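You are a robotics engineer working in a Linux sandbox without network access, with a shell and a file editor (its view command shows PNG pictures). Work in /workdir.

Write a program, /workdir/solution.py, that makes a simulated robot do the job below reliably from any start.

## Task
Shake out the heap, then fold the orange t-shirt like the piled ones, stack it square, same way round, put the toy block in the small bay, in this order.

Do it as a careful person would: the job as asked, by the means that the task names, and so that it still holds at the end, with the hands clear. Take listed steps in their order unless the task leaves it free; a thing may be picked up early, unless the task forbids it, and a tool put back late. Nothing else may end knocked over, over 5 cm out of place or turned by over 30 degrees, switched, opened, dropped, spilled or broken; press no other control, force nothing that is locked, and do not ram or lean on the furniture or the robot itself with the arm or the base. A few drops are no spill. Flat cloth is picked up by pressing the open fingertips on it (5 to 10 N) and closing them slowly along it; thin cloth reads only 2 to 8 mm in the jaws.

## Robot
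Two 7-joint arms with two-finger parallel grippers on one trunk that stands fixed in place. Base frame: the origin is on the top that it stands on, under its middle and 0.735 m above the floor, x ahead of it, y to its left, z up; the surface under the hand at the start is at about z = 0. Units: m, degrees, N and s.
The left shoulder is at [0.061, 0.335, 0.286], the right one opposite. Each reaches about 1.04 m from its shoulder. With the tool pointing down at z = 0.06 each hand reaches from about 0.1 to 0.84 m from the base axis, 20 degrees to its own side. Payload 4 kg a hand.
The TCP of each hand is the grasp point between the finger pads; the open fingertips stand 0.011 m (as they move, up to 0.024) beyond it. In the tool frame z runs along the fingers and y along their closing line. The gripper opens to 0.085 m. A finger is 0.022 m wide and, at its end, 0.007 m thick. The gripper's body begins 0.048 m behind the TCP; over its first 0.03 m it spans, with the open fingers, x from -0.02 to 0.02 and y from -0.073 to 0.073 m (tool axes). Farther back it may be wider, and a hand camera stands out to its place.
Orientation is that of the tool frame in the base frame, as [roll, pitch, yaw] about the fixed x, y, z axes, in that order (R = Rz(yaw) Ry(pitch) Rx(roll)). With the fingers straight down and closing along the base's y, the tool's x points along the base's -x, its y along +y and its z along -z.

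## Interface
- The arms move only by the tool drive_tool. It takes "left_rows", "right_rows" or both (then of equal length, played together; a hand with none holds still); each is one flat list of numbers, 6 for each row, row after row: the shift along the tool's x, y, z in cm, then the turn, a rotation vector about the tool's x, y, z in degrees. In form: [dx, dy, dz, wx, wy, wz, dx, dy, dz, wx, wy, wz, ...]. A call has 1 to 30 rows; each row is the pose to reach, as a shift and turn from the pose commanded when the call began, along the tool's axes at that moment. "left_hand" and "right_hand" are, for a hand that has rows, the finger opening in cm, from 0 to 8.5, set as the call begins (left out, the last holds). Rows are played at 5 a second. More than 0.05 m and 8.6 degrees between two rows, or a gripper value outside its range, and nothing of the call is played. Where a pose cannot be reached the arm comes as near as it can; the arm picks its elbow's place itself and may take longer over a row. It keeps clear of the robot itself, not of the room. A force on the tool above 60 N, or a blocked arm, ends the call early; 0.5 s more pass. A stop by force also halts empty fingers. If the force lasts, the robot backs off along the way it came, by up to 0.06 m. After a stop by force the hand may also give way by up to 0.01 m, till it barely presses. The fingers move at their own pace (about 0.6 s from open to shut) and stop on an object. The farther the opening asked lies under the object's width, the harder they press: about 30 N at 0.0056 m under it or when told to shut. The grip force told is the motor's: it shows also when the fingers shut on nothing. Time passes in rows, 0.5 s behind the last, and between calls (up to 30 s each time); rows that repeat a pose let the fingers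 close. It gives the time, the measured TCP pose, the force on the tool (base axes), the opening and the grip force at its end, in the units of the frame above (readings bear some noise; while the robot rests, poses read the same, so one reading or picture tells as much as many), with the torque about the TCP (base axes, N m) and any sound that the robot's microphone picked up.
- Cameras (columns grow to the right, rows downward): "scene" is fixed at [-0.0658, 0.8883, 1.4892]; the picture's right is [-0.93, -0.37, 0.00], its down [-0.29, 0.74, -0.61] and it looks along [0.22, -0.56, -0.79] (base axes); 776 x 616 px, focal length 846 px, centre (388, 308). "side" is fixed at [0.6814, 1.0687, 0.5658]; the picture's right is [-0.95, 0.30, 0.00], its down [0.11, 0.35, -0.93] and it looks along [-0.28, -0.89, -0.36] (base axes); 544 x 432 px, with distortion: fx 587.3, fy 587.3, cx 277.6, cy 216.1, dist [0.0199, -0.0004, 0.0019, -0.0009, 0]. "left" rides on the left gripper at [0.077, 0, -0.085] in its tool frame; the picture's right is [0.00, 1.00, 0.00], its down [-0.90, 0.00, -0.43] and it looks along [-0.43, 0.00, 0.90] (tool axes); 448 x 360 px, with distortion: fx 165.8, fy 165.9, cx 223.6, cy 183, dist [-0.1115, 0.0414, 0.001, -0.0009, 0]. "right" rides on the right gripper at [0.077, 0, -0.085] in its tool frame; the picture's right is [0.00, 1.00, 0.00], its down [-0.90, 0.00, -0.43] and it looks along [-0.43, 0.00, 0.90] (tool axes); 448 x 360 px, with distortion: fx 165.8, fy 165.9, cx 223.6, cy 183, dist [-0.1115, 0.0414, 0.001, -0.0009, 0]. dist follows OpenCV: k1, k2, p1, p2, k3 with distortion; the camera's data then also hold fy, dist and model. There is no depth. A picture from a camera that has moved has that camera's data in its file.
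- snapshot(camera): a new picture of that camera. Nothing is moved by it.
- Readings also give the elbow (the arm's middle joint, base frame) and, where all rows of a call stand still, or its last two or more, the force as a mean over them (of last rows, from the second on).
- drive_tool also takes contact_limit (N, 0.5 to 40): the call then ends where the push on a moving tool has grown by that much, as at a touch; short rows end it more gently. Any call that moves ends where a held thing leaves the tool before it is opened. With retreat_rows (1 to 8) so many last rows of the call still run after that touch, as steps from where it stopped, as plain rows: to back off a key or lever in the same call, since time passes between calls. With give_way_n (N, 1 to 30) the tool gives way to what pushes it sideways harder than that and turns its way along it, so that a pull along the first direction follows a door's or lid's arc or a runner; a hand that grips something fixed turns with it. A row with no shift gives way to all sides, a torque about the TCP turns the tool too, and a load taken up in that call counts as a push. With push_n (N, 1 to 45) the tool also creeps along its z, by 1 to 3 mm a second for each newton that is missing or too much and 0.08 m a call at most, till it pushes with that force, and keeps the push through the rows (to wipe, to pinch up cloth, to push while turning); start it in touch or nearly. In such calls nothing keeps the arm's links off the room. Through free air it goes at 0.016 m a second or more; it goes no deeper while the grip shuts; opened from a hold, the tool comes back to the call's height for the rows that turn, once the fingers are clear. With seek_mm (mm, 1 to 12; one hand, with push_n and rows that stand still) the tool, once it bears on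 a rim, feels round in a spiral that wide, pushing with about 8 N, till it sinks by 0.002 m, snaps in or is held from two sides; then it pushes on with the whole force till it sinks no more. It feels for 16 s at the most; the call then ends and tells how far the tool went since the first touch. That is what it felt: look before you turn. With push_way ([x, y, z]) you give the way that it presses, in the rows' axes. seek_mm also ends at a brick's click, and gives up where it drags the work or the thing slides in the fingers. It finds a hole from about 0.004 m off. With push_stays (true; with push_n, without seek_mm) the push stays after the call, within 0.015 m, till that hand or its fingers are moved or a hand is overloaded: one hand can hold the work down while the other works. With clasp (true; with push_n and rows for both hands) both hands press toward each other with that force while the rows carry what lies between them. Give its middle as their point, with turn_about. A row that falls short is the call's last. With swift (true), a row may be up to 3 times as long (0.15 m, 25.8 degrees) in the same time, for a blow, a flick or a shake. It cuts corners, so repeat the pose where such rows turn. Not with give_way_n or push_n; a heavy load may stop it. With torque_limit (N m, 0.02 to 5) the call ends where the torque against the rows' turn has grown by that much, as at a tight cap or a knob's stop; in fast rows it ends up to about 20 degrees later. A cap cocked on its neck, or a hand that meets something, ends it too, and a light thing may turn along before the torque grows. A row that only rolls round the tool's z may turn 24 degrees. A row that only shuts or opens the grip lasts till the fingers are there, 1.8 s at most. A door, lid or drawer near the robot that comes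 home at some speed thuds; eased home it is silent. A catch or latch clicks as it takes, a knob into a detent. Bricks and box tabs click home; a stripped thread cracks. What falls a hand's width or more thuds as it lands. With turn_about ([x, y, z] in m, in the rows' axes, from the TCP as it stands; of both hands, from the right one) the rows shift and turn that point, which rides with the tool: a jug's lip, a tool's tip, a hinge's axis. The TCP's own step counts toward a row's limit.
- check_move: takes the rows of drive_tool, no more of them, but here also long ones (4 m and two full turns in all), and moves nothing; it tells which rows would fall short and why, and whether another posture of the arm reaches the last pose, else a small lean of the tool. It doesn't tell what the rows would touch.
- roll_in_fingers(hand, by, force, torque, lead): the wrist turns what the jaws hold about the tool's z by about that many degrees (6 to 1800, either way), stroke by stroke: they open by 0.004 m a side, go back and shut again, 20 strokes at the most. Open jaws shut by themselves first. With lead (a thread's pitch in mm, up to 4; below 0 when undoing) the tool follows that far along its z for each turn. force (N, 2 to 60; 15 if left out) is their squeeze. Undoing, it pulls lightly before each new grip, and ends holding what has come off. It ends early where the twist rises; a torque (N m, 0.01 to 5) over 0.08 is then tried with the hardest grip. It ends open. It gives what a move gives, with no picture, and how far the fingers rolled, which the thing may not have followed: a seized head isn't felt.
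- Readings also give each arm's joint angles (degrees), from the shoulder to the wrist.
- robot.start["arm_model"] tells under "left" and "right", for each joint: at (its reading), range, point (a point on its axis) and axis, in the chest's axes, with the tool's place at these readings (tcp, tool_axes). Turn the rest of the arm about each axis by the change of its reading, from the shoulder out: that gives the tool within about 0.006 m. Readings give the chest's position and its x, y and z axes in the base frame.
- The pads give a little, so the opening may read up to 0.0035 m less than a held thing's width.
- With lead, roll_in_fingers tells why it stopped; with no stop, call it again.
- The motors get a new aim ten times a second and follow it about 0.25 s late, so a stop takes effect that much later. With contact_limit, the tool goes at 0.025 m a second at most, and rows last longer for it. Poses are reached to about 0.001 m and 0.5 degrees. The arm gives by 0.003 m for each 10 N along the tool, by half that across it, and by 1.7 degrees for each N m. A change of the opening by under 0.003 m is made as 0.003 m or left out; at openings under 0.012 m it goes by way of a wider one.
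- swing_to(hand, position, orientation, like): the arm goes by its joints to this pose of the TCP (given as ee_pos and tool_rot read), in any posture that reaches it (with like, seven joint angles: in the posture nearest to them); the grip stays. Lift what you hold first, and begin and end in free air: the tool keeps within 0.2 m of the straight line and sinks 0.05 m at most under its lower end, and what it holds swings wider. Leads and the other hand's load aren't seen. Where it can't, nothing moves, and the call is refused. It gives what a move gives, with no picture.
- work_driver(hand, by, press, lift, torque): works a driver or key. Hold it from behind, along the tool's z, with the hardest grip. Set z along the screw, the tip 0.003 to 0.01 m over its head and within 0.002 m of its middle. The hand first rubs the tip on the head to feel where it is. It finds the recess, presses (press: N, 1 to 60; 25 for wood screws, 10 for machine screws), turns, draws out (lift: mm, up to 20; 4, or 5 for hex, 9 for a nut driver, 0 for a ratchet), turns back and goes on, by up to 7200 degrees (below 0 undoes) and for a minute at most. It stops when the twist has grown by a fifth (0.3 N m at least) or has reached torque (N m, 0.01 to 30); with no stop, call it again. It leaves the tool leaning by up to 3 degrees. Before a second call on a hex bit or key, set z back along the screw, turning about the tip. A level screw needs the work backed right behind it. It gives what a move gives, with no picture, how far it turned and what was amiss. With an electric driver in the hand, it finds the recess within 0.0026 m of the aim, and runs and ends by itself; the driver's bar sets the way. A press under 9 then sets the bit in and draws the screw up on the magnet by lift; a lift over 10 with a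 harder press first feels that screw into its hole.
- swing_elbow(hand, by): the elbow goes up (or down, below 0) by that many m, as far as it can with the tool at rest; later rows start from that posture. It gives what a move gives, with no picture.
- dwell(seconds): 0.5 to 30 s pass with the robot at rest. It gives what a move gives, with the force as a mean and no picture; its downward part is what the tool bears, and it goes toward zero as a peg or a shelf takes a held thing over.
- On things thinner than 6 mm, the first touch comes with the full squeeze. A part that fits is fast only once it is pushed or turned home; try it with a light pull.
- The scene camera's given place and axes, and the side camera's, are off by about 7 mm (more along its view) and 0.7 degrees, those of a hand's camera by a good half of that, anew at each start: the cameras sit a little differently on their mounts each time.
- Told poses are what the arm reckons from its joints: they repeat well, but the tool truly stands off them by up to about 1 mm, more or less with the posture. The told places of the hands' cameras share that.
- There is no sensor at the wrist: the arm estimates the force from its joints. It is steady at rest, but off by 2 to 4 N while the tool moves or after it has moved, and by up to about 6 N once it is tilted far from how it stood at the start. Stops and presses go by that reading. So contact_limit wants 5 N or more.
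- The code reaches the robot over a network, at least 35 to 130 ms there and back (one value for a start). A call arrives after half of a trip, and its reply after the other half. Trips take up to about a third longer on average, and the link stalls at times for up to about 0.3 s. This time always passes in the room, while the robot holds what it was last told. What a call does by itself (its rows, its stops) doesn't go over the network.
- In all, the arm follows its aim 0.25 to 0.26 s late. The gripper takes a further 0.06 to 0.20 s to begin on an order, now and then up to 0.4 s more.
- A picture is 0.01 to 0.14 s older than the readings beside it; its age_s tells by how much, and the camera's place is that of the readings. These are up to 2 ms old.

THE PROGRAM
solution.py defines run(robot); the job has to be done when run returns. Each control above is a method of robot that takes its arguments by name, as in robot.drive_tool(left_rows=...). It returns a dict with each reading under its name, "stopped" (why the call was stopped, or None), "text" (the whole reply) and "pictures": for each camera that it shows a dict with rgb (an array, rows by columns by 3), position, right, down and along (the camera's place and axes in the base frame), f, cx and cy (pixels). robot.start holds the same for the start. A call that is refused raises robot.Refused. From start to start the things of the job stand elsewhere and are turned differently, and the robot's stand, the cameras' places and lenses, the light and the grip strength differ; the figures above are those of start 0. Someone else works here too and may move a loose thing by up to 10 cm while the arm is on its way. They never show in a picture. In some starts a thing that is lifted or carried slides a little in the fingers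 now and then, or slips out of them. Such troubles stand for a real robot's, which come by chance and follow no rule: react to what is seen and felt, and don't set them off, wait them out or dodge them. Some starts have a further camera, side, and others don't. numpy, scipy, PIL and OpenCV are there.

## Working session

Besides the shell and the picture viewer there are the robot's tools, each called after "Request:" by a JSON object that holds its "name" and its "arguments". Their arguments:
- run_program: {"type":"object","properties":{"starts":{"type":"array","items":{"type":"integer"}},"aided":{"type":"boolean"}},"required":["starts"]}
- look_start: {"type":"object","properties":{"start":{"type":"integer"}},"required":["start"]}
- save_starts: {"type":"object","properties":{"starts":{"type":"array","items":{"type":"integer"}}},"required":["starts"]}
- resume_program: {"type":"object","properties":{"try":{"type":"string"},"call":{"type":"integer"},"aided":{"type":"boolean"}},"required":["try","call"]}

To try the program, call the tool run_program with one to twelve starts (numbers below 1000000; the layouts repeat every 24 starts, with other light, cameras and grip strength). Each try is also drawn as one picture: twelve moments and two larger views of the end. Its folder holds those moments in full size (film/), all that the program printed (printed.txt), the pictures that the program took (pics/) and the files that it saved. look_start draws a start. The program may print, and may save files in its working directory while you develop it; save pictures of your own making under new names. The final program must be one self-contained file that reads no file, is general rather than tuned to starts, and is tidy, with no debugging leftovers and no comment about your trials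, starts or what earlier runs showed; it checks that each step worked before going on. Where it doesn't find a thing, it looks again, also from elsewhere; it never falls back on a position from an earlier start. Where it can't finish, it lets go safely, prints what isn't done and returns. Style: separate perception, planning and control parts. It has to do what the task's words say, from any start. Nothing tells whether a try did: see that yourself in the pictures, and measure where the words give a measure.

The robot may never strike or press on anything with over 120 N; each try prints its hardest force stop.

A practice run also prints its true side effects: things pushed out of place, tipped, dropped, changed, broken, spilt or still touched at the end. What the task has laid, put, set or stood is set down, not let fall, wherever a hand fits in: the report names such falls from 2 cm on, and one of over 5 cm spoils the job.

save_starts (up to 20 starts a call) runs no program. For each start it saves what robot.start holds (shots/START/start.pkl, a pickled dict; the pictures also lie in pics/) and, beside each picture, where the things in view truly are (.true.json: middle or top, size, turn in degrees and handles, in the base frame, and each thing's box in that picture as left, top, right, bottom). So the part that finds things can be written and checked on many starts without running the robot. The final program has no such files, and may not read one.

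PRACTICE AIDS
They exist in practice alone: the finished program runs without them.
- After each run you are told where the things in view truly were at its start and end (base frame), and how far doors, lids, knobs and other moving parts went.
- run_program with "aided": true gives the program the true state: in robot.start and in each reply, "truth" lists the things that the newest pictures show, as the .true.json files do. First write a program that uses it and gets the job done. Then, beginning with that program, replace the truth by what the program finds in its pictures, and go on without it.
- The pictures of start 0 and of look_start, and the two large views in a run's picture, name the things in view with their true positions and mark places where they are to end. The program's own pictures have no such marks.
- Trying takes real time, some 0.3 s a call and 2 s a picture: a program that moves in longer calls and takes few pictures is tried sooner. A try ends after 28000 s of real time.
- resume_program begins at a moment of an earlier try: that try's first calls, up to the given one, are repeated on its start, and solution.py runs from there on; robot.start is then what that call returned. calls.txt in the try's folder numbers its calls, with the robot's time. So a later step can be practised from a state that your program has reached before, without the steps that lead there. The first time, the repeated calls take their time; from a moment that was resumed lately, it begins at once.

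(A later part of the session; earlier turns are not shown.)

```bash
cd /workdir; cat src/a_head.py src/b_see.py
```

```text
"""Shake out a t-shirt, fold it, stack it on the pile and put the toy block away.

Parts: geometry, perception (pictures -> places), planning (places -> hand paths),
control (paths -> robot calls) and the job itself. Units are m and degrees.
"""
import contextlib
import itertools
import math
from collections import namedtuple

import cv2
import numpy as np
from scipy.spatial.transform import Rotation

HANDS = ("left", "right")
SIDE = {"left": 1, "right": -1}


class Setback(Exception):
    """A step did not work."""


# ---------------------------------------------------------------- geometry

def unit(heading):
    return np.array([math.cos(math.radians(heading)), math.sin(math.radians(heading))])


def heading_of(vector):
    return math.degrees(math.atan2(vector[1], vector[0]))


def wrap(angle):
    return (angle + 180) % 360 - 180


class Frame:
    """A place on the table with a heading: 'ahead' runs along it, 'left' across it."""

    def __init__(self, origin, heading):
        self.origin, self.heading = np.array(origin[:2], float), heading
        self.axes = np.array([unit(heading), unit(heading + 90)])

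    def at(self, ahead, left=0.0):
        return self.origin + ahead * self.axes[0] + left * self.axes[1]

    def local(self, points):
        return (np.asarray(points)[..., :2] - self.origin) @ self.axes.T


class Box(Frame):
    """A rectangle about its middle, 'length' along the heading."""

    def __init__(self, origin, heading, length, width):
        super().__init__(origin, heading)
        self.length, self.width = length, width

    def corners(self):
        return np.array([self.at(a * self.length / 2, b * self.width / 2)
                         for a, b in ((1, 1), (1, -1), (-1, -1), (-1, 1))])

    def contains(self, points, margin=0.0):
        return (abs(self.local(points)) < (self.length / 2 + margin, self.width / 2 + margin)).all(-1)

    def facing(self, heading):
        """The same rectangle, described from the side nearest to this heading."""
        quarters = round(wrap(heading - self.heading) / 90)
        size = (self.width, self.length) if quarters % 2 else (self.length, self.width)
        return Box(self.origin, wrap(self.heading + 90 * quarters), *size)


# -------------------------------------------------------------- perception

# Colours as ranges of log(red/green) and log(green/blue), with the table top as white.
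ORANGE = ((0.36, 1.4), (0.36, 1.4))
TEAL = ((-0.9, -0.36), (-0.06, 0.14))
TRAY_WOOD = ((0.04, 0.24), (0.13, 0.45))
BLOCK_WOOD = ((0.12, 1.5), (0.14, 0.6))
TABLE_GREY = ((-0.07, 0.07), (-0.08, 0.09))
PACKETS = (((0.6, 1.4), (-0.1, 0.25)), ((0.03, 0.27), (0.58, 1.3)),
           ((-0.8, -0.35), (0.2, 0.45)), ((-0.6, -0.25), (-0.5, -0.25)))
LETTER_RED = 0.29

PILE_TOP, TRAY_RIM, BLOCK_SIZE, PACKET_MIDDLE = 0.047, 0.018, 0.04, 0.03
BODY_WIDTH, SHOULDER_GRIP = 0.315, 0.11


class View:
    """One picture, balanced to the table's white, to be read at points of the base frame."""

    def __init__(self, picture, opening=None, offset=(0, 0, 0)):
        self.camera, self.on_hand = picture, opening is not None
        self.axes = np.array([picture[name] for name in ("right", "down", "along")], float)
        self.position = picture["position"] + offset @ self.axes
        image = cv2.GaussianBlur(picture["rgb"].astype(np.float32), (0, 0), 0.7) + 4
        self.clear = np.ones(image.shape[:2], np.float32)
        if opening is not None:
            row, column = np.indices(self.clear.shape)
            below = row - picture["cy"] - 5
            self.clear[(below > 0) & (abs(column - picture["cx"]) < 22 + 700 * opening + 1.25 * below)] = 0
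        pixels = image[self.clear > 0][::7]
        light = pixels.mean(1)
        pale = (np.ptp(pixels, axis=1) < 0.3 * pixels.max(1)) & (light > np.percentile(light, 45))
        self.image = image / np.median(pixels[pale] if pale.any() else pixels, axis=0)

    def project(self, points):
        camera, rays = self.camera, (points - self.position) @ self.axes.T
        depth = np.maximum(rays[..., 2], 1e-3)
        x, y = rays[..., 0] / depth, rays[..., 1] / depth
        k1, k2, p1, p2, k3 = camera.get("dist", np.zeros(5))
        r2 = np.minimum(x * x + y * y, 25)
        gain = 1 + r2 * (k1 + r2 * (k2 + r2 * k3))
        x, y = (x * gain + 2 * p1 * x * y + p2 * (r2 + 2 * x * x),
                y * gain + 2 * p2 * x * y + p1 * (r2 + 2 * y * y))
        return (np.clip(camera["cx"] + camera["f"] * x, -9, 9999).astype(np.float32),
                np.clip(camera["cy"] + camera.get("fy", camera["f"]) * y, -9, 9999).astype(np.float32))


def mount_offset(view, tcp, tool):
    """How far a hand's camera sits off its told place, in its own axes, judged by the wide open fingers."""
    face, inside, end = 0.0128, 0.0425, -0.0277
    along, across = end + np.linspace(0.0012, 0.028, 9), inside + np.array([0.001, 0.003, 0.005])
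    light = list(itertools.product([face], across, along))
    dark = [*itertools.product(face - np.array([0.0015, 0.005]), [inside], along),
            *itertools.product([face], across, (end - 0.001, end - 0.003))]
    marks = np.vstack([np.multiply(light + dark, (1, sign, 1)) for sign in (1, -1)])
    pattern = np.tile([1] * len(light) + [-1] * len(dark), 2)
    pattern = (pattern - pattern.mean()) / pattern.std()
    grey, offset = np.log(view.image.mean(2)), np.zeros(3)
    for step, count in ((0.0015, 10), (0.0003, 6)):
        offsets = offset + step * np.array(list(itertools.product(range(-count, count + 1), repeat=3)))
        seen = cv2.remap(grey, *view.project(tcp + (marks - offsets[:, None]) @ tool.T), cv2.INTER_LINEAR)
        match = (seen * pattern).mean(1) / (seen.std(1) + 0.02)
        offset = offsets[match.argmax()]
    return view.axes @ tool @ offset * (match.max() > 0.7)


class Grid:
    """Square cells over a box on the table; rows run ahead and columns to the left."""

    def __init__(self, box, cell):
        self.box, self.cell = box, cell
        ahead, left = np.meshgrid(np.arange(-box.length / 2, box.length / 2, cell),
                                  np.arange(-box.width / 2, box.width / 2, cell), indexing="ij")
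        self.points = box.origin + np.dstack([ahead, left]) @ box.axes

    def index(self, points):
        cells = (self.box.local(points) + (self.box.length / 2, self.box.width / 2)) / self.cell
        cells = np.clip(np.rint(cells).astype(int), 0, np.array(self.points.shape[:2]) - 1)
        return cells[..., 0], cells[..., 1]

    def disc(self, radius):
        size = 2 * round(radius / self.cell) + 1
        return cv2.getStructuringElement(cv2.MORPH_ELLIPSE, (size, size))

    def morph(self, mask, operation, radius):
        return cv2.morphologyEx(mask.astype(np.uint8), operation, self.disc(radius)) > 0

    def around(self, mask, width):
        return self.morph(mask, cv2.MORPH_DILATE, width) & ~self.morph(mask, cv2.MORPH_DILATE, 0.012)

    def blobs(self, mask, smallest, largest=10.0):
        """The connected parts of a mask with an area in this range, the largest first."""
        count, labels, stats, _ = cv2.connectedComponentsWithStats(mask.astype(np.uint8))
        areas = stats[:, cv2.CC_STAT_AREA] * self.cell ** 2
        return [labels == k for k in sorted(range(1, count), key=lambda k: -areas[k])
                if smallest <= areas[k] <= largest]

    def outline(self, mask):
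        contours, _ = cv2.findContours(mask.astype(np.uint8), cv2.RETR_EXTERNAL, cv2.CHAIN_APPROX_NONE)
        cells = max(contours, key=len)[:, 0]
        return self.points[cells[:, 1], cells[:, 0]]


class Plan:
    """What a view shows of a level plane, seen from straight above."""

    def __init__(self, view, grid, height):
        u, v = view.project(np.dstack([grid.points, np.full(grid.points.shape[:2], height)]))
        self.seen = cv2.remap(view.clear, u, v, cv2.INTER_LINEAR) > 0.99
        colour = np.log(cv2.remap(view.image, u, v, cv2.INTER_LINEAR, borderValue=(1, 1, 1)))
        self.red, self.yellow = colour[..., 0] - colour[..., 1], colour[..., 1] - colour[..., 2]
        self.light = np.exp(colour.max(2))

    def coloured(self, colour):
        (red_low, red_high), (yellow_low, yellow_high) = colour
        return ((self.red > red_low) & (self.red < red_high)
                & (self.yellow > yellow_low) & (self.yellow < yellow_high) & (self.light > 0.1))

    def bare(self):
        return self.coloured(TABLE_GREY) & (self.light > 0.42)


TABLE_GRID = Grid(Box((0.45, 0), 0, 1.2, 1.9), 0.004)


def agreed(plans, masks):
    """The cells that are set in every plan that sees them: tall things lose their smear."""
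    seen = np.any([plan.seen for plan in plans], axis=0)
    return seen & np.all([mask | ~plan.seen for plan, mask in zip(plans, masks)], axis=0)


def bounding_box(points):
    middle, size, angle = cv2.minAreaRect(points.astype(np.float32))
    return Box(middle, angle, *size)


def edge(points, frame, start, end):
    """The line (offset, slope) that bounds the points ahead of the frame, over a stretch across it."""
    ahead, left = frame.local(points).T
    stations = np.linspace(start, end, 13)
    near = [ahead[abs(left - station) < 0.004] for station in stations]
    if sum(len(part) > 0 for part in near) < 7:
        raise Setback("an edge is not in sight")
    across, reach = np.array([(station, part.max()) for station, part in zip(stations, near) if len(part)]).T
    first, second = np.triu_indices(len(across), 3)
    slope = np.median((reach[second] - reach[first]) / (across[second] - across[first]))
    return np.median(reach - slope * across), slope


def fitted_box(points, heading):
    """The rectangle through the middle stretches of an outline's four sides."""
    box = bounding_box(points).facing(heading)
    for _ in range(2):
        spans = (0.36 * box.width, 0.36 * box.length) * 2
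        sides = [edge(points, Frame(box.origin, box.heading + 90 * k), -span, span) for k, span in enumerate(spans)]
        (front, left, back, right), slopes = np.array(sides).T
        turn = math.degrees(math.atan(np.average(slopes, weights=np.square(spans))))
        box = Box(box.at((front - back) / 2, (left - right) / 2), box.heading - turn, front + back, left + right)
    return box


def find_back_wall(views):
    """The row of packets along the back wall, as a frame that faces the wall."""
    spots = []
    for view in views:
        plan = Plan(view, TABLE_GRID, PACKET_MIDDLE)
        for colour in PACKETS:
            mask = TABLE_GRID.morph(plan.coloured(colour) & (plan.light > 0.3), cv2.MORPH_OPEN, 0.008)
            spots += [TABLE_GRID.points[blob].mean(0) for blob in TABLE_GRID.blobs(mask, 0.0009, 0.009)]
    spots = np.array([spot for spot in spots if spot[0] > 0.25])
    best = spots[:0]
    for one, other in itertools.combinations(spots, 2):
        if np.linalg.norm(one - other) > 0.15:
            row = spots[abs(Frame(one, heading_of(other - one)).local(spots)[:, 1]) < 0.02]
            best = max(best, row, key=len)
    if len(best) < 3:
        return None
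    normal = np.linalg.svd(best - best.mean(0))[2][1]
    return Frame(best.mean(0), heading_of(normal * np.sign(normal @ best.mean(0))))


def spot(views, colour, ground):
    """Roughly where cloth of this colour lies on that ground, even if it is partly hidden."""
    spots = []
    for view in views:
        plan = Plan(view, TABLE_GRID, 0.04)
        for blob in TABLE_GRID.blobs(TABLE_GRID.morph(plan.coloured(colour) & plan.seen, cv2.MORPH_OPEN, 0.008), 0.004):
            share = plan.coloured(ground)[TABLE_GRID.around(blob, 0.06) & plan.seen].mean()
            if share > 0.2:
                spots.append((share * blob.sum(), TABLE_GRID.points[blob].mean(0)))
    return max(spots, key=lambda item: item[0])[1] if spots else None


def find_cloth(views, grid, height):
    """The cells that the orange shirt covers."""
    plans = [Plan(view, grid, height) for view in views]
    mask = grid.morph(agreed(plans, [plan.coloured(ORANGE) for plan in plans]), cv2.MORPH_CLOSE, 0.004)
    blobs = grid.blobs(mask, 0.012)
    return blobs[0] if blobs else None


def collar_strength(view, box, height):
    """How much seam shows in the middle of the box's front end."""
    grid = Grid(Box(box.at(box.length / 2 - 0.045), box.heading, 0.05, 0.09), 0.002)
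    light = np.log(Plan(view, grid, height).light)
    return np.abs(cv2.GaussianBlur(light, (0, 0), 1) - cv2.GaussianBlur(light, (0, 0), 4)).mean()


def find_pile(view):
    """The top shirt of the pile, heading for its collar, if the view shows all of it."""
    plan = Plan(view, TABLE_GRID, PILE_TOP)
    for blob in TABLE_GRID.blobs(plan.coloured(TEAL) & plan.seen, 0.02, 0.07):
        rim = TABLE_GRID.morph(blob, cv2.MORPH_DILATE, 0.036) & ~blob
        if plan.seen[rim].all() and plan.coloured(TRAY_WOOD)[rim].mean() > 0.2:
            grid = Grid(Box(TABLE_GRID.points[blob].mean(0), 0, 0.4, 0.4), 0.002)
            points = grid.outline(grid.blobs(Plan(view, grid, PILE_TOP - 0.008).coloured(TEAL), 0)[0])
            rough = bounding_box(points)
            pile = fitted_box(points, rough.heading + (0 if rough.length > rough.width else 90))
            return max(pile, pile.facing(pile.heading + 180), key=lambda box: collar_strength(view, box, PILE_TOP))
    return None


def find_tray(view, pile):
    """The tray that the pile lies in, heading for its small bay."""
    grid = Grid(Box(pile.origin, pile.heading, 0.56, 0.4), 0.002)
    plan = Plan(view, grid, TRAY_RIM)
    mask = grid.morph(plan.coloured(TRAY_WOOD) | plan.coloured(TEAL) | plan.coloured(ORANGE), cv2.MORPH_CLOSE, 0.012)
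    blobs = grid.blobs(grid.morph(mask, cv2.MORPH_OPEN, 0.01), 0.05)
    if not blobs:
        raise Setback("the tray is not in sight")
    tray = fitted_box(grid.outline(blobs[0]), pile.heading)
    return tray.facing(heading_of(tray.origin - pile.origin))


def block_colour(view, grid, height, tray):
    """The cells that show the block's wood, leaving out those in line with the tray."""
    plan = Plan(view, grid, height)
    mask = plan.coloured(BLOCK_WOOD) & plan.seen
    if tray:
        eye, above = view.position[:2], view.position[2]
        mask &= ~tray.contains(eye + (grid.points - eye) * (above - TRAY_RIM) / (above - height), 0.005)
    return plan, mask


def find_block(views, wall, tray):
    """The toy block on the bare table, from the view that looks down on it most steeply."""
    found = []
    for view in views:
        plan, mask = block_colour(view, TABLE_GRID, BLOCK_SIZE, tray)
        for blob in TABLE_GRID.blobs(TABLE_GRID.morph(mask, cv2.MORPH_OPEN, 0.008), 0.0009, 0.005):
            middle = TABLE_GRID.points[blob].mean(0)
            lettered = np.percentile(plan.red[blob], 90) > LETTER_RED
            alone = plan.bare()[TABLE_GRID.around(blob, 0.03)].mean() > (0.4 if tray else 0.55)
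            if lettered and alone and wall.local(middle)[0] < -0.08:
                offset = view.position[:2] - middle
                found.append((np.linalg.norm(offset) / view.position[2], view, middle))
    if not found:
        return None
    _, view, middle = min(found, key=lambda item: item[0])
    grid = Grid(Box(middle, 0, 0.14, 0.14), 0.001)
    (_, top), (low, foot) = (block_colour(view, grid, height, tray) for height in (BLOCK_SIZE, 0.004))
    mask = grid.morph(top & (foot | ~low.seen), cv2.MORPH_CLOSE, 0.003)
    blobs = grid.blobs(grid.morph(mask, cv2.MORPH_OPEN, 0.003), 0.0005)
    return bounding_box(grid.outline(blobs[0])) if blobs else None


def block_is_in(view, bay):
    grid = Grid(Box(bay.origin, bay.heading, 0.044, 0.21), 0.002)
    plan = Plan(view, grid, BLOCK_SIZE)
    return ((plan.red > LETTER_RED) & plan.seen).sum() * grid.cell ** 2 > 0.00025


def free_room(views, cloth, solids):
    """For each cell of the table, how far it is to the nearest thing that is not the shirt."""
    plans = [Plan(view, TABLE_GRID, 0.0) for view in views]
    taken = agreed(plans, [~plan.bare() & ~plan.coloured(ORANGE) for plan in plans])
    taken &= ~TABLE_GRID.morph(cloth, cv2.MORPH_DILATE, 0.03)
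    taken = TABLE_GRID.morph(taken, cv2.MORPH_OPEN, 0.008)
    for box in solids:
        taken |= box.contains(TABLE_GRID.points)
    return cv2.distanceTransform((~taken).astype(np.uint8), cv2.DIST_L2, 5) * TABLE_GRID.cell


def cloth_outline(views, near, height):
    grid = Grid(Box(near, 0, 0.84, 0.84), 0.002)
    mask = find_cloth(views, grid, height)
    if mask is None:
        raise Setback("the shirt is not in sight")
    return grid.outline(mask)


def tip_of(outline, heading, near=None):
    """The point of an outline, or of its part near a place, that sticks out farthest along a heading."""
    points = outline if near is None else outline[np.linalg.norm(outline - near, axis=1) < 0.03]
    if not len(points):
        raise Setback("a sleeve is not where it was")
    reach = points @ unit(heading)
    return points[reach > reach.max() - 0.003].mean(0)


def find_sleeves(views, near, heading):
    """The two corners that stick out of the heap farthest from each other, each seen from its own side."""
    hull = cv2.convexHull(cloth_outline(views.values(), near, 0.005).astype(np.float32))[:, 0]
    spans = np.linalg.norm(hull[:, None] - hull, axis=2)
    left = max(np.unravel_index(spans.argmax(), spans.shape), key=lambda k: hull[k] @ unit(heading + 90))
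    far = hull[spans[left] > spans.max() - 0.015]
    across = heading_of(hull[left] - far.mean(0))
    corners = {"left": (across, hull[left]), "right": (across + 153, far[(far @ unit(across + 90)).argmax()])}
    return {hand: tip_of(cloth_outline([views[hand]], near, 0.003), *corners[hand]) for hand in HANDS}


def flap_edge(view, crease, left):
    """Where the shoulder seam of a flap that lies folded over a crease shows as a dark line, if it does."""
    grid = Grid(Box(crease.at(0.09, left), crease.heading, 0.2, 0.07), 0.001)
    light = np.log(Plan(view, grid, 0.005).light)
    dark = np.clip(cv2.GaussianBlur(light, (0, 0), 6) - cv2.GaussianBlur(light, (0, 0), 1.2), -0.06, 0.06)
    depth, slope, across = np.meshgrid(np.arange(0.055, 0.13, 0.001), np.arange(0.15, 0.75, 0.05),
                                       np.linspace(-0.03, 0.03, 31), indexing="ij")
    lines = crease.origin + np.stack([depth - slope * across * np.sign(left), left + across], -1) @ crease.axes
    darkness = dark[grid.index(lines)].mean(2).max(1)
    return crease.at(depth[darkness.argmax(), 0, 0], left) if darkness.max() > 0.03 else None


def find_seams(views, crease):
    """Both shoulder seams of a shirt whose top lies folded over a crease, if both show."""
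    seams = {hand: flap_edge(views[hand], crease, 0.01 + SHOULDER_GRIP * SIDE[hand]) for hand in HANDS}
    return None if any(seam is None for seam in seams.values()) else seams


class Shape:
    """An outline, measured in a frame."""

    def __init__(self, outline, frame):
        self.frame, self.local = frame, frame.local(outline)

    def reach(self, axis, sign, station):
        near = self.local[abs(self.local[:, 1 - axis] - station) < 0.006, axis] * sign
        if not len(near):
            raise Setback("the shirt is out of shape")
        return sign * near.max()

    def back(self, left):
        """Where the outline's back end is, at a place across it."""
        return self.reach(0, -1, left)

    def side(self, sign, ahead):
        """Where the outline's left (+1) or right (-1) side is, at a place along it."""
        return self.reach(1, sign, ahead)

    def cuff(self, sign):
        """The outer end of a sleeve."""
        upper = self.local[self.local[:, 0] < self.local[:, 0].min() + 0.2]
        reach = upper[:, 1] * sign
        return np.array([upper[reach > reach.max() - 0.015, 0].mean(), sign * reach.max()])


class Sleeves(Shape):
    """A shirt that has been laid down, however well. Its frame stands between the cuffs and heads for the hem."""

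    def __init__(self, outline, heading):
        self.tips = {hand: tip_of(outline, heading + 110 * SIDE[hand]) for hand in HANDS}
        across = self.tips["left"] - self.tips["right"]
        super().__init__(outline, Frame(self.tips["right"] + across / 2, heading_of(across) - 90))
        self.apart = np.linalg.norm(across) > 0.33 and abs(wrap(self.frame.heading - heading)) < 35
        self.shoulders_out = self.local[abs(self.local[:, 1]) < 0.12, 0].min() < -0.05


class Spread(Shape):
    """A shirt that lies spread out. Its frame stands mid-hem and heads from the collar to the hem."""

    def __init__(self, outline, heading):
        reach = Frame((0, 0), heading).local(outline)
        lower = reach[reach[:, 0] > reach[:, 0].max() - 0.15, 1]
        frame = Frame(Frame((0, 0), heading).at(reach[:, 0].max(), (lower.min() + lower.max()) / 2), heading)
        for _ in range(3):
            hem, hem_slope = edge(outline, frame, -0.11, 0.11)
            left, left_slope = edge(outline, Frame(frame.origin, frame.heading + 90), 0.04, 0.16)
            right, right_slope = edge(outline, Frame(frame.origin, frame.heading - 90), -0.16, -0.04)
            left, right = left + 0.1 * left_slope, right - 0.1 * right_slope
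            turn = math.degrees(math.atan((2 * hem_slope + left_slope + right_slope) / 4))
            frame = Frame(frame.at(hem, (left - right) / 2), frame.heading - turn)
        super().__init__(outline, frame)
        self.width = left + right
        self.length, slope = edge(outline, Frame(frame.origin, frame.heading + 180), -0.11, 0.11)
        self.top = Frame(frame.at(-self.length), frame.heading - math.degrees(math.atan(slope)))

    def is_even(self, sleeves, length):
        """Whether the body has its full width and at least this length, and lies square to the sleeves."""
        return (abs(self.width - BODY_WIDTH) < 0.03 and self.length > length
                and abs(wrap(self.frame.heading - sleeves.frame.heading)) < 12)
```

```bash
cd /workdir; cat src/c_plan.py
```

```text
# ---------------------------------------------------------------- planning

# A pose is (x, y, z, heading, lean x, lean y): the lowest point of the shut fingertips, the side
# that the hand's camera is on, and how far the fingers point off the vertical in x and y.
SHOULDER = {"left": np.array([0.061, 0.335, 0.286]), "right": np.array([0.061, -0.335, 0.286])}
UPPER_ARM, FOREARM, WRIST_TO_TIP, TCP_TO_TIP = 0.4208, 0.3143, 0.3335, 0.024
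HAND_BALLS = np.array([(0, 0, -0.01, 0.022), (0, 0, -0.048, 0.028), (0, 0.043, -0.085, 0.022), (0, -0.043, -0.085, 0.022),
                       (0, 0, -0.105, 0.05), (0, 0, -0.165, 0.045), (0, 0, -0.225, 0.045), (0, 0, -0.28, 0.047),
                       (0.085, 0, -0.122, 0.028), (0.06, 0, -0.185, 0.04), (0, 0, -WRIST_TO_TIP, 0.058)])
RADII = np.r_[HAND_BALLS[:, 3], 0.045, 0.045, 0.045, 0.06, 0.047, 0.047, 0.047, 0.047]
BERTH = (RADII + 0.015 * (np.arange(len(RADII)) >= len(HAND_BALLS) - 1)).astype(np.float32)
SWAY = 0.035 * np.r_[np.zeros(len(HAND_BALLS)), 0.25, 0.5, 0.75, 1, 0.8, 0.6, 0.4, 0.2]
STAND_BALLS = np.array([(0, 0, 0.03, 0.06), (0, 0.04, 0.08, 0.05), (0, -0.04, 0.08, 0.05)]
                       + [(0, 0, z, 0.035) for z in np.arange(0.15, 0.8, 0.07)]
                       + [(0.061, y, z, 0.065) for y in (0.335, -0.335) for z in (0.03, 0.11, 0.2, 0.29)])
SHELF_DEPTH, SHELF_UNDERSIDE, POLE_RADIUS = 0.185, 0.42, 0.06
BLOCK_GRIP, BLOCK_HOVER, BAY_FLOOR, BAY_INSET = 0.016, 0.13, 0.005, 0.041
LOOKOUTS = ((0.4, 0.05), (0.33, 0.3), (0.36, -0.18), (0.25, 0.12))
LEANS = np.array(list(itertools.product(range(-60, 61, 10), repeat=2)), float)
LEANS = LEANS[np.linalg.norm(LEANS, axis=1) <= 66]

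Way = namedtuple("Way", "place z heading lean firm", defaults=((0, 0), (0, 0)))
Way.__doc__ = "A pose to pass, the lean it would like, and how firm that wish is across and along the closing line."
Beat = namedtuple("Beat", "ways grip pace hands", defaults=(None, 0.045, HANDS))
Beat.__doc__ = "Ways by hand, the finger opening set as it begins, the length of a row, and the hands at work."
SWIFT, FEEL, PRESS = 0.14, 0.008, -0.002
LEVEL, RIGID, MOST_STRAIN = (0, 40), (200, 200), 80
HANGING, HANG_WIDTH = {"left": 70, "right": -90}, 0.45


def tool_axes(poses):
    flat = poses.reshape(-1, 6)
    yaw = np.radians(flat[:, 3])
    upright = np.zeros((len(flat), 3, 3))
    upright[:, 0, 0], upright[:, 1, 0] = np.cos(yaw), np.sin(yaw)
    upright[:, 0, 1], upright[:, 1, 1], upright[:, 2, 2] = np.sin(yaw), -np.cos(yaw), -1
    lean = Rotation.from_rotvec(np.c_[flat[:, 5], -flat[:, 4], np.zeros(len(flat))], degrees=True)
    return (lean.as_matrix() @ upright).reshape(poses.shape[:-1] + (3, 3))


def fingertip(poses, axes):
    lift = 0.011 * abs(axes[..., 2, 0]) + 0.004 * abs(axes[..., 2, 1])
    return poses[..., :3] + lift[..., None] * (0, 0, 1)


def normalised(vectors):
    return vectors / np.maximum(np.linalg.norm(vectors, axis=-1, keepdims=True), 1e-9)


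def elbow_up_joints(hand, tcp, axes):
    """The arm's seven joint angles for a pose of its tool, with the elbow as high as it goes."""
    reach = tcp - (WRIST_TO_TIP - TCP_TO_TIP) * axes[:, 2] - SHOULDER[hand]
    span = min(np.linalg.norm(reach), UPPER_ARM + FOREARM - 1e-3)
    slope, inner, elbow = np.degrees(np.arccos([
        normalised(reach)[2], (UPPER_ARM ** 2 + span ** 2 - FOREARM ** 2) / (2 * UPPER_ARM * span),
        (span ** 2 - UPPER_ARM ** 2 - FOREARM ** 2) / (2 * UPPER_ARM * FOREARM)]))
    forearm = Rotation.from_euler("ZY", [heading_of(reach), slope - inner + elbow], degrees=True)
    roll, pitch, spin = (forearm.inv() * Rotation.from_matrix(axes)).as_euler("ZYZ", degrees=True)
    if abs(roll) > 90:
        roll, pitch, spin = wrap(roll + 180), -pitch, spin + 180
    side = SIDE[hand]
    return np.array([-side * heading_of(reach), slope - inner, 0, elbow, side * roll, pitch, wrap(side * spin + 180)])


def gaps(balls, radii, others, other_radii):
    """The least distance between two sets of balls."""
    squares = ((balls ** 2).sum(-1)[..., :, None] + (others ** 2).sum(-1)[..., None, :]
               - 2 * balls @ np.swapaxes(others, -1, -2))
    return (np.sqrt(np.maximum(squares, 0)) - (radii[:, None] + other_radii)).min((-1, -2))


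def penalty(shortfall):
    return (np.maximum(shortfall, 0) / 0.005) ** 2


class Room:
    """What the arms keep clear of: the back wall with its shelf, the side wall, the stand and loose things."""

    def __init__(self, wall, reached):
        self.wall, self.things = wall, {}
        self.side_wall = wall.local(SHOULDER["right"])[1] - 0.09
        self.widen(reached, 0.1)

    def widen(self, points, spare):
        """The side wall is at least this far beyond things that stand in the room."""
        self.side_wall = min(self.side_wall, self.wall.local(points)[..., 1].min() - spare)

    def note(self, name, box, height):
        """Fill a thing of this height with balls."""
        counts = [max(1, round(size / 0.06)) for size in (box.length, box.width)]
        self.things[name] = [(*box.at((i + 0.5) / counts[0] * box.length - box.length / 2,
                                      (k + 0.5) / counts[1] * box.width - box.width / 2), height - 0.028, 0.035)
                             for i in range(counts[0]) for k in range(counts[1])]

    def forget(self, *names):
        self.things = {name: balls for name, balls in self.things.items() if name not in names}

    def posture(self, hand, poses):
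        """The balls that fill the arm in these poses, elbow up, and how hard each pose is to take."""
        axes = tool_axes(poses)
        grip = fingertip(poses, axes)[..., None, :] + HAND_BALLS[:, :3] @ np.swapaxes(axes, -1, -2)
        shoulder, wrist = SHOULDER[hand], grip[..., -1, :]
        span = np.linalg.norm(wrist - shoulder, axis=-1)
        toward = normalised(wrist - shoulder)
        held = np.clip(span, 0.243, UPPER_ARM + FOREARM - 1e-3)[..., None]
        along = (UPPER_ARM ** 2 - FOREARM ** 2 + held ** 2) / (2 * held)
        across = normalised(np.cross((0, 0, 1), toward))
        elbow = shoulder + along * toward + np.sqrt(UPPER_ARM ** 2 - along ** 2) * np.cross(toward, across)
        links = [wrist + (elbow - wrist) * t for t in (0.25, 0.5, 0.75, 1)]
        links += [elbow + (shoulder - elbow) * t for t in (0.2, 0.4, 0.6, 0.8)]
        balls = np.concatenate([grip, np.stack(links, -2)], -2).astype(np.float32)

        forearm = normalised(wrist - elbow)
        bend = np.degrees(np.arccos(np.clip((forearm * axes[..., 2]).sum(-1), -1, 1)))
        hinge = np.cross(forearm, axes[..., 2])
        forward = (hinge * across).sum(-1)
        hinge = hinge * np.sign(forward)[..., None] + 0.1 * across
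        roll = np.degrees(np.arctan2(abs((hinge * axes[..., 0]).sum(-1)), -(hinge * axes[..., 1]).sum(-1)))
        bearing = np.degrees(np.arctan2(toward[..., 1], toward[..., 0]))
        overhead = ((elbow - shoulder) * np.cross(across, (0, 0, 1))).sum(-1)
        strain = (penalty(span - 0.712) + penalty(0.275 - span) + penalty((bend - 108) / 500)
                  + penalty((roll - 160) / 2000) + penalty((abs(poses[..., 3] - bearing) - 170) / 2000)
                  + penalty((0.05 - overhead) / 15) + penalty((15 - bend) / 1000) + penalty(-forward / 17))

        ahead, left = np.moveaxis(self.wall.local(balls), -1, 0)
        ahead, height = ahead + abs(across[..., :2] @ self.wall.axes[0])[..., None] * SWAY, balls[..., 2]
        shelf = np.hypot(np.maximum(-SHELF_DEPTH - ahead, 0), np.maximum(SHELF_UNDERSIDE - height, 0))
        strain += 2 * penalty((0.015 + RADII - shelf).max(-1)) + penalty((ahead + RADII + 0.035).max(-1))
        strain += 2 * penalty((self.side_wall + RADII - left).max(-1))
        strain += penalty((0.015 + RADII - height)[..., 2:].max(-1))
        strain += penalty((POLE_RADIUS + RADII - np.linalg.norm(balls[..., :2], axis=-1))[..., len(HAND_BALLS):].max(-1))
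        fixed = np.vstack([STAND_BALLS, *self.things.values()]).astype(np.float32)
        count = len(HAND_BALLS)
        return balls, strain + penalty(0.012 - gaps(balls[..., :count, :], RADII[:count], fixed[:, :3], fixed[:, 3]))


def cheapest_chain(costs, leans):
    """One lean for each way, so that their costs and the changes between them add up to the least."""
    total, back = costs[0], []
    for before, after, cost in zip(leans, leans[1:], costs[1:]):
        change = (before ** 2).sum(1)[:, None] + (after ** 2).sum(1) - 2 * before @ after.T
        steps = total[:, None] + change / 22 ** 2 + np.maximum(change - 28 ** 2, 0) / 10
        back.append(steps.argmin(0))
        total = steps.min(0) + cost
    chain = [total.argmin()]
    for choice in reversed(back):
        chain.append(choice[chain[-1]])
    return np.array(chain[::-1]), total.min()


def choose_leans(room, ways, start=None):
    """Poses for both hands' lists of ways, with their cost and the worst strain on the way."""
    poses, balls, strain, wish = {}, {}, {}, {}
    for hand in HANDS:
        wanted = np.array([(*way.place, way.z, way.heading, *way.lean) for way in ways[hand]])
        poses[hand] = np.repeat(wanted[:, None], len(LEANS), 1)
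        poses[hand][..., 4:] += LEANS @ np.array([Frame((0, 0), way.heading).axes for way in ways[hand]])
        balls[hand], strain[hand] = room.posture(hand, poses[hand])
        wish[hand] = (LEANS ** 2).sum(1) / 35 ** 2 + np.array([way.firm for way in ways[hand]]) @ (LEANS.T / 10) ** 2
        if start:
            wish[hand][0] += ((poses[hand][0, :, 4:] - start[hand][4:]) ** 2).sum(1) / 22 ** 2
    every, results = np.arange(len(ways["left"])), []
    for first, second in (HANDS, HANDS[::-1]):
        chain = {first: cheapest_chain(strain[first] + wish[first], poses[first][..., 4:])[0]}
        own = {}
        for hand, other in ((second, first), (first, second), (second, first)):
            near = penalty(0.02 - gaps(balls[hand], BERTH, balls[other][every, chain[other]][:, None], BERTH))
            chain[hand], total = cheapest_chain(strain[hand] + wish[hand] + near, poses[hand][..., 4:])
            meeting = near[every, chain[hand]]
            own[hand] = total - meeting.sum()
        worst = (meeting + sum(strain[hand][every, chain[hand]] for hand in HANDS)).max()
        results.append((sum(own.values()) + meeting.sum(), worst,
                        {hand: poses[hand][every, chain[hand]] for hand in HANDS}))
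        if meeting.sum() == 0:
            break
    return min(results, key=lambda result: result[0])


def subdivided(beats, start):
    """The beats, cut so short that the arms are clear between them if they are clear at each."""
    last = {hand: Way(pose[:2], pose[2], pose[3], pose[4:]) for hand, pose in start.items()}
    for beat in beats:
        ways, hands = {**last, **beat.ways}, tuple(beat.ways)
        ends = {hand: [np.r_[way.place, way.z, way.heading, way.lean] for way in (last[hand], ways[hand])]
                for hand in HANDS}
        length = max(max(np.linalg.norm((b - a)[:3]) / 0.09, abs(b - a)[3] / 40) for a, b in ends.values())
        count = 1 if beat.pace == SWIFT else max(1, math.ceil(length))
        for k in range(1, count):
            between = {hand: a + (b - a) * k / count for hand, (a, b) in ends.items()}
            yield Beat({hand: Way(p[:2], p[2], p[3], p[4:], min(last[hand].firm, ways[hand].firm))
                        for hand, p in between.items()}, beat.grip if k == 1 else None, beat.pace, hands)
        yield Beat(ways, beat.grip if count == 1 else None, beat.pace, hands)
        last = ways


def plan_motions(room, choices, start, equals):
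    """Of several lists of beats, those that are clear, the best first, with a pose in the place of each way.

    The choices come in groups of so many equals, and each group is a makeshift for the one before it.
    """
    results = []
    for rank, beats in enumerate(choices):
        beats = list(subdivided(beats, start))
        cost, worst, poses = choose_leans(room, {hand: [beat.ways[hand] for beat in beats] for hand in HANDS}, start)
        motion = [beat._replace(ways={hand: poses[hand][k] for hand in HANDS}) for k, beat in enumerate(beats)]
        results.append((cost + 2 * (rank % equals) + 25 * (rank // equals) ** 2, worst, motion))
    results.sort(key=lambda result: result[0])
    return [motion for _, worst, motion in results if worst < min(results[0][1] + 15, MOST_STRAIN)]


def both(make, grip=None, pace=0.045):
    """A beat whose ways differ only by the side, +1 for the left hand and -1 for the right."""
    return Beat({hand: make(SIDE[hand]) for hand in HANDS}, grip, pace)


def pinch(ways, opening, hover=0.07):
    """Come down on the cloth with open fingers and shut them."""
    def above(rise):
        return {hand: way._replace(z=way.z + rise, firm=LEVEL if rise < 0.02 else (0, 0)) for hand, way in ways.items()}
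    return [Beat(above(hover), opening), Beat(above(0.025)), Beat(above(0.007)), Beat(above(0)), Beat(above(0), 0)]


def overview(middle, heading):
    """Both cameras over a place, each on its own side."""
    return [[both(lambda s: Way(frame.at(0, s * 0.115), height, frame.heading + 90 * s, -8 * s * frame.axes[1]), 0.02)]
            for height in (0.33, 0.28) for frame in (Frame(middle, heading), Frame(middle, 0.4 * heading))]


def camera_over(hand, place, heading, height):
    """One camera straight above a place, with its hand to one side or the other."""
    return [[Beat({hand: Way(place - 0.077 * unit(turn), height, turn, firm=(3, 0))}, 0.02)]
            for turn in (heading + 90 * SIDE[hand], heading - 90 * SIDE[hand])]


def shake_out(corners, laid):
    """Take the heap by its sleeves, stretch and shake it, and draw it out on the table, chest down."""
    across = heading_of(corners["left"] - corners["right"]) + 2
    outward = unit(across - 47)
    ways = {hand: Way(Frame(corners[hand], across).at(ahead, left), PRESS, across + turn, lean * unit(across + turn))
            for hand, (ahead, left, turn, lean) in TUNE["heap"].items()}
    beside = {hand: way._replace(place=way.place + 0.03 * SIDE[hand] * outward) for hand, way in ways.items()}
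    beats = [Beat({hand: way._replace(z=0.14) for hand, way in beside.items()}),
             Beat({hand: way._replace(z=0.065) for hand, way in beside.items()})]
    beats += pinch(ways, 0.038, hover=0.045)
    beats.append(Beat({hand: way._replace(z=0.05) for hand, way in ways.items()}))
    return beats + hang_and_lay(laid)


def shake_again(sleeves, laid, tray):
    """Take a shirt that lies badly by its cuffs, or farther in where the tray is near, and shake and lay it anew."""
    ways, half = {}, HANG_WIDTH / 2
    for hand in HANDS:
        cuff = Frame(sleeves.tips[hand], sleeves.frame.heading)
        inset = min((0, 0.015, 0.03, 0.045), key=lambda inset: tray.contains(cuff.at(0.008, -SIDE[hand] * inset), 0.025))
        ways[hand] = Way(cuff.at(0.008, -SIDE[hand] * (0.014 + inset)), PRESS, cuff.heading + HANGING[hand])
        half -= inset / 2
    return pinch(ways, 0.05) + [Beat({hand: way._replace(z=0.05) for hand, way in ways.items()})] + hang_and_lay(laid, half)


def hang_and_lay(laid, taut=HANG_WIDTH / 2):
    frame = Frame(laid.at(-0.125, 0.03), laid.heading + 4)

    def held(ahead, z, lean, half=taut, grip=None, pace=0.045):
        return Beat({hand: Way(frame.at(ahead, SIDE[hand] * half), z, frame.heading + HANGING[hand], lean * frame.axes[0])
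                     for hand in HANDS}, grip, pace)
    shake = [(-0.03, 0.43), (-0.1, 0.35), (-0.03, 0.43), (-0.08, 0.36), (0.0, 0.35),
             (0.06, 0.335), (0.11, 0.32), (0.14, 0.305), (0.14, 0.305)]
    return ([held(0.0, 0.18, 15, half=0.17), held(-0.07, 0.38, 15)]
            + [held(ahead, z, 20, pace=SWIFT) for ahead, z in shake]
            + [held(-0.12, 0.036, 5), held(-0.16, 0.011, 0), held(-0.16, 0.012, 0, grip=0.04), held(-0.16, 0.013, 0),
               held(-0.16, 0.010, 0, half=taut + 0.04), held(-0.16, 0.07, 0, half=taut + 0.04)])


def arc(start, end, z_start, z_end, rise, count=6):
    """Places and heights on a half ellipse."""
    turns = np.linspace(0, math.pi, count + 1)[1:]
    return [(start + (end - start) * (1 - math.cos(turn)) / 2,
             z_start + (z_end - z_start) * turn / math.pi + rise * math.sin(turn)) for turn in turns]


def turn_over(grips, ends, headings, press, land, rise, stroke, tilt=0, end_lean=15, opening=0.035):
    """Pinch an edge with both hands, swing it over to the ends, and stroke it flat while letting go."""
    onward = normalised(sum(ends[hand] - grips[hand] for hand in HANDS))
    beats = pinch({hand: Way(grips[hand], press, headings[hand], tilt * onward) for hand in HANDS}, opening)
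    paths = {hand: arc(grips[hand], ends[hand], press + 0.006, land, rise[hand]) for hand in HANDS}
    for k, lean in enumerate(np.linspace(tilt + 5, -end_lean, 6)):
        beats.append(Beat({hand: Way(*paths[hand][k], headings[hand], lean * onward) for hand in HANDS}))
    for k, (length, lift) in enumerate(stroke):
        beats.append(Beat({hand: Way(ends[hand] + length * onward, land + lift, headings[hand], -end_lean * onward,
                                     (0, 0.5 if lift < 0.02 else 0)) for hand in HANDS}, 0.02 if k == 0 else None, 0.03))
    return beats


FOLD_WIDTH, DRAWN, SHOULDER_LINE = 0.165, 0.045, 0.384
SHIRT_RIM = ((0.02, 0), (0.02, 0.08), (0.02, 0.16), (-0.07, 0.18), (-0.14, 0.16), (-0.21, 0.2), (-0.3, 0.25),
             (-0.355, 0.255), (-0.42, 0.16), (-0.465, 0.115), (-0.475, 0.06), (-0.46, 0))
HANDS_RIM = ((-0.22, 0.27), (-0.26, 0.28), (-0.3, 0.3), (-0.265, -0.26))
STROKE = ((0, 0), (0.002, 0), (0.026, 0.004), (0.036, 0.05))
TUNE = dict(heap={"left": (-0.008, -0.015, -41, -15), "right": (0.007, -0.022, -114, 20)},
            flap=(0.006, 0, 0.016, 0.028), drawn=0.045, creases={1: (0.093, 0.080), -1: (0.091, 0.067)}, side_slack=0.016,
            side_stroke=((0, 0), (0.002, 0), (0.015, 0.014), (0.02, 0.05)), half_over=0.006,
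            carry_land=0.010, carry_lean=15, carry_stroke=((0, 0), (0.002, 0), (0.02, 0.012), (0.03, 0.05)))


def crosswise(heading):
    """The hands' headings with which their fingers close along a heading, or nearly so, the best first."""
    eased = "left" if heading > 0 else "right"
    return [{hand: heading + SIDE[hand] * (90 - ease * (hand == eased)) for hand in HANDS} for ease in (0, 20, 40)]


def open_collar(shirt, seams):
    """Turn back the shoulders, which lie folded over onto the shirt's back, and draw the shirt smooth."""
    press, tilt, inset, opening = TUNE["flap"]
    grips = {hand: seams[hand] - inset * shirt.axes[0] for hand in HANDS}
    ends = {hand: shirt.at(inset - SHOULDER_LINE - TUNE["drawn"], SHOULDER_GRIP * SIDE[hand]) for hand in HANDS}
    rise = {hand: 0.3 * np.linalg.norm(ends[hand] - grips[hand]) for hand in HANDS}
    return [turn_over(grips, ends, headings, press, 0.005, rise, STROKE, tilt, 10, opening) for headings in crosswise(shirt.heading)]


def close_collar(sleeves):
    """Fold the shoulders over onto the back, so that they hang on that side when the cuffs are lifted."""
    places = {hand: (sleeves.back(SHOULDER_GRIP * SIDE[hand]), SHOULDER_GRIP * SIDE[hand]) for hand in HANDS}
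    grips = {hand: sleeves.frame.at(ahead + 0.009, left) for hand, (ahead, left) in places.items()}
    ends = {hand: sleeves.frame.at(0.08, left) for hand, (_, left) in places.items()}
    return [turn_over(grips, ends, headings, PRESS, 0.01, dict.fromkeys(HANDS, 0.06), STROKE)
            for headings in crosswise(sleeves.frame.heading)]


def in_turns(beats, first, second, aside):
    """The same turning over, but the second hand waits with its cloth lifted till the first is done and aside."""
    together, rest = beats[:7], beats[7:]
    return (together + [beat._replace(ways={first: beat.ways[first]}) for beat in rest] + [Beat({first: aside})]
            + [beat._replace(ways={second: beat.ways[second]}) for beat in rest])


def fold_side(shirt, sign, hem, waist, cuff):
    """Fold one side with its sleeve over the back. Either hand may take the hem; where the arms would meet
    they take turns, and a cuff that lies too near something is taken farther in."""
    start, end = (shirt.at(ahead, waist + sign * (kept - BODY_WIDTH / 2)) for ahead, kept in zip((0, -0.33), TUNE["creases"][sign]))
    crease = Frame(start, heading_of(start - end))

    def beats(inset, taking_turns, hands, turn):
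        def by_hand(pair):
            return dict(zip(hands, pair))
        corners = crease.local([shirt.at(-0.022, hem), shirt.at(cuff[0], cuff[1] - sign * inset)])
        grips = [crease.at(ahead, left - sign * 0.004) for ahead, left in corners]
        ends = [crease.at(ahead, sign * min(TUNE["side_slack"] - sign * left, sign * left)) for ahead, left in corners]
        plan = turn_over(by_hand(grips), by_hand(ends), by_hand((shirt.heading, shirt.heading + turn)),
                         PRESS, 0.009, by_hand(0.62 * abs(corners[:, 1])), TUNE["side_stroke"], end_lean=20)
        aside = Way(shirt.at(-0.25, 0.35 * SIDE[hands[0]]), 0.2, shirt.heading)
        return in_turns(plan, *hands, aside) if taking_turns else plan
    return [beats(*manner, hands, turn) for manner in ((0, False), (0, True), (0.045, False))
            for hands in (HANDS, HANDS[::-1]) for turn in (0, -25, 25)]


def fold_in_half(strip, shoulders):
    """Bring the shoulders of the strip over onto its hem."""
    grips = {hand: strip.at(ahead + 0.009, left) for hand, (ahead, left) in shoulders.items()}
    ends = {hand: strip.at(strip.length / 2 + TUNE["half_over"] - 0.016, left) for hand, (_, left) in shoulders.items()}
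    return [turn_over(grips, ends, headings, PRESS + 0.001, 0.014, dict.fromkeys(HANDS, 0.14), STROKE, tilt=7)
            for headings in crosswise(strip.heading)]


def stack(packet, corners, pile, base):
    """Take the folded shirt by its fold, carry it hanging and draw it out on the pile."""
    hang, land = packet.length - 0.005, PILE_TOP + TUNE["carry_land"]
    goal = Frame(pile.at(0.002, 0.004), pile.heading)

    def beats(headings):
        def held(frame, ahead, z, lean, grip=None, pace=0.04, firm=(0, 0)):
            return Beat({hand: Way(frame.at(corners[hand][0] + 0.008 + ahead, corners[hand][1]), z,
                                   headings[hand] + wrap(frame.heading - packet.heading), lean * frame.axes[0], firm)
                         for hand in HANDS}, grip, pace)
        plan = pinch(held(packet, 0, base + 0.003, 12).ways, 0.04)
        plan += [held(packet, 0.01, base + 0.04, 8), held(packet, 0.3 * hang, base + 0.55 * hang, 5),
                 held(packet, 0.7 * hang, base + hang, 0), held(packet, 0.7 * hang, PILE_TOP + hang + 0.04, 0),
                 held(goal, hang + 0.02, PILE_TOP + hang + 0.04, -10), held(goal, hang + 0.03, PILE_TOP + hang - 0.01, -10)]
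        plan += [held(goal, ahead * hang, land + up * hang, TUNE["carry_lean"] * (1 - up), pace=0.03, firm=(0, 0.5 * (up < 0.2)))
                 for ahead, up in ((0.9, 0.8), (0.6, 0.62), (0.35, 0.38), (0.14, 0.16), (0.04, 0.04))]
        return plan + [held(goal, 0.012 - length, land + lift, TUNE["carry_lean"], 0.025 if k == 0 else None, 0.03,
                            (0, 1 if lift < 0.02 else 0)) for k, (length, lift) in enumerate(TUNE["carry_stroke"])]
    return [beats(headings) for headings in crosswise(packet.heading)]


def bearing(hand, place):
    return heading_of(place - SHOULDER[hand][:2])


def short_of(place, heading, lean, distance):
    """The place and height that lie this far back along a leaning hand."""
    return place - distance * math.sin(math.radians(lean)) * unit(heading), distance * math.cos(math.radians(lean))


def block_hold(room, hand, places):
    """The cost, lean and headings of the easiest hold on the block that suits its start and its goal."""
    holds = []
    for lean in (0, -12, 12, -24, 24, -36, 36):
        cost, headings = (lean / 20) ** 2, []
        for place, approach in zip(places, (BLOCK_HOVER, 0)):
            turns = wrap(place.heading - bearing(hand, place.origin) + np.arange(0, 360, 90))
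            poses = np.array([[(*point, BLOCK_GRIP + z, heading, *lean * unit(heading)) for point, z in (
                (place.origin, 0), (place.origin, 0.06), short_of(place.origin, heading, lean, approach))]
                for heading in turns + bearing(hand, place.origin)])
            costs = room.posture(hand, poses)[1].sum(1) + (turns / 120) ** 2
            cost += costs.min()
            headings.append(poses[costs.argmin(), 0, 3])
        holds.append((cost, lean, headings))
    return min(holds)


def move_block(hand, block, route, floor, lean, headings):
    """Stand over the block, pick it up, carry it low along a route and set it down on a floor at its end."""
    def held(place, z, heading, grip=None, pace=0.04, firm=RIGID):
        return Beat({hand: Way(place, BLOCK_GRIP + z, heading, lean * unit(heading), firm)}, grip, pace)
    first, last = headings
    return ([held(*short_of(block.origin, first, lean, BLOCK_HOVER), first, 0.075),
             held(*short_of(block.origin, first, lean, 0.05), first),
             held(block.origin, 0, first, pace=FEEL), held(block.origin, 0, first, 0), held(block.origin, 0.025, first),
             held(block.origin, 0.04, first, firm=(0, 0))]
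            + [held(place, 0.04, last, firm=(0, 0)) for place in route]
            + [held(route[-1], 0.035, last), held(route[-1], floor - 0.002, last, pace=FEEL),
               held(route[-1], floor, last, 0.054), held(route[-1], floor + 0.001, last), held(route[-1], 0.07, last)])


def with_other_aside(room, hand, choices):
    """The same motions of one hand, after the other has gone to one of the places where it can wait."""
    other = HANDS[hand == "left"]
    across = max(room.wall.local(SHOULDER[other])[1] + 0.2 * SIDE[other], room.side_wall + 0.08)
    return [[Beat({other: Way(room.wall.at(ahead, across), 0.26, room.wall.heading)})] + beats
            for ahead in (-0.42, -0.3) for beats in choices]


def key_cost(room, choices):
    """The cost of the easiest of these motions, judged by a few of its beats."""
    costs = []
    for beats in choices:
        keys = [beat for k, beat in enumerate(beats[:0:-1]) if beat.grip is not None or k % 2 == 0][::-1]
        costs.append(choose_leans(room, {hand: [beat.ways[hand] for beat in keys] for hand in HANDS})[0])
    return min(costs)


def choose_work_place(room, clearance):
    """Where to lay the shirt: on bare table, and where the two arms get through every fold with ease."""
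    rim = np.array([(ahead, s * left) for s in (1, -1) for ahead, left in SHIRT_RIM] + list(HANDS_RIM))
    inside = np.array([(ahead, left) for ahead in np.arange(-0.42, 0, 0.04) for left in np.arange(-0.24, 0.25, 0.04)
                       if abs(left) < np.interp(-ahead, *(np.array(SHIRT_RIM[2:-1]) * (-1, 1)).T)])

    def crowding(laid):
        outer, inner = (clearance[TABLE_GRID.index(laid.origin + points @ laid.axes)] for points in (rim, inside))
        return (np.maximum(0.04 - outer, 0) ** 2).sum() / 0.006 ** 2 + 100 * ((outer == 0).sum() + (inner < 0.008).sum())

    def effort(laid):
        shirt = Frame(laid.at(-DRAWN), laid.heading)
        strip, packet = (Box(shirt.at(middle), shirt.heading, length, FOLD_WIDTH) for middle, length in ((-0.2, 0.4), (-0.09, 0.2)))
        seams = {hand: laid.at(-0.195, 0.02 + SHOULDER_GRIP * SIDE[hand]) for hand in HANDS}
        steps = [[hang_and_lay(laid)], open_collar(laid, seams),
                 fold_in_half(strip, {hand: (-0.2, 0.06 * SIDE[hand]) for hand in HANDS}),
                 [beats[:8] for beats in stack(packet, {hand: (-0.1, 0.064 * SIDE[hand]) for hand in HANDS}, packet, 0)]]
        steps += [fold_side(shirt, sign, sign * BODY_WIDTH / 2, sign * BODY_WIDTH / 2, (-0.315, sign * 0.245))[:6:3] for sign in (1, -1)]
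        return crowding(laid) + sum(key_cost(room, choices) for choices in steps)

    def shirt_at(place):
        return Frame(Frame(place[:2], place[2]).at(0.21), place[2])
    places = np.array(list(itertools.product(np.arange(0.28, 0.57, 0.02), np.arange(-0.2, 0.45, 0.02), range(-30, 61, 6))))
    crowded = np.array([crowding(shirt_at(place)) for place in places])
    tried = []
    for k in np.argsort(crowded + np.abs(places - (0.44, 0, 20)) @ (10, 3, 0.02)):
        if len(tried) == 30:
            break
        if all(np.linalg.norm((places[k] - place) / (0.05, 0.06, 14)) > 1 for _, place in tried):
            tried.append((effort(shirt_at(places[k])), places[k]))
    cost, place = min(tried, key=lambda item: item[0])
    for step in np.vstack([np.diag((0.02, 0.025, 6)), -np.diag((0.02, 0.025, 6))] * 2):
        cost, place = min((cost, place), (effort(shirt_at(place + step)), place + step), key=lambda item: item[0])
    return shirt_at(place)
```

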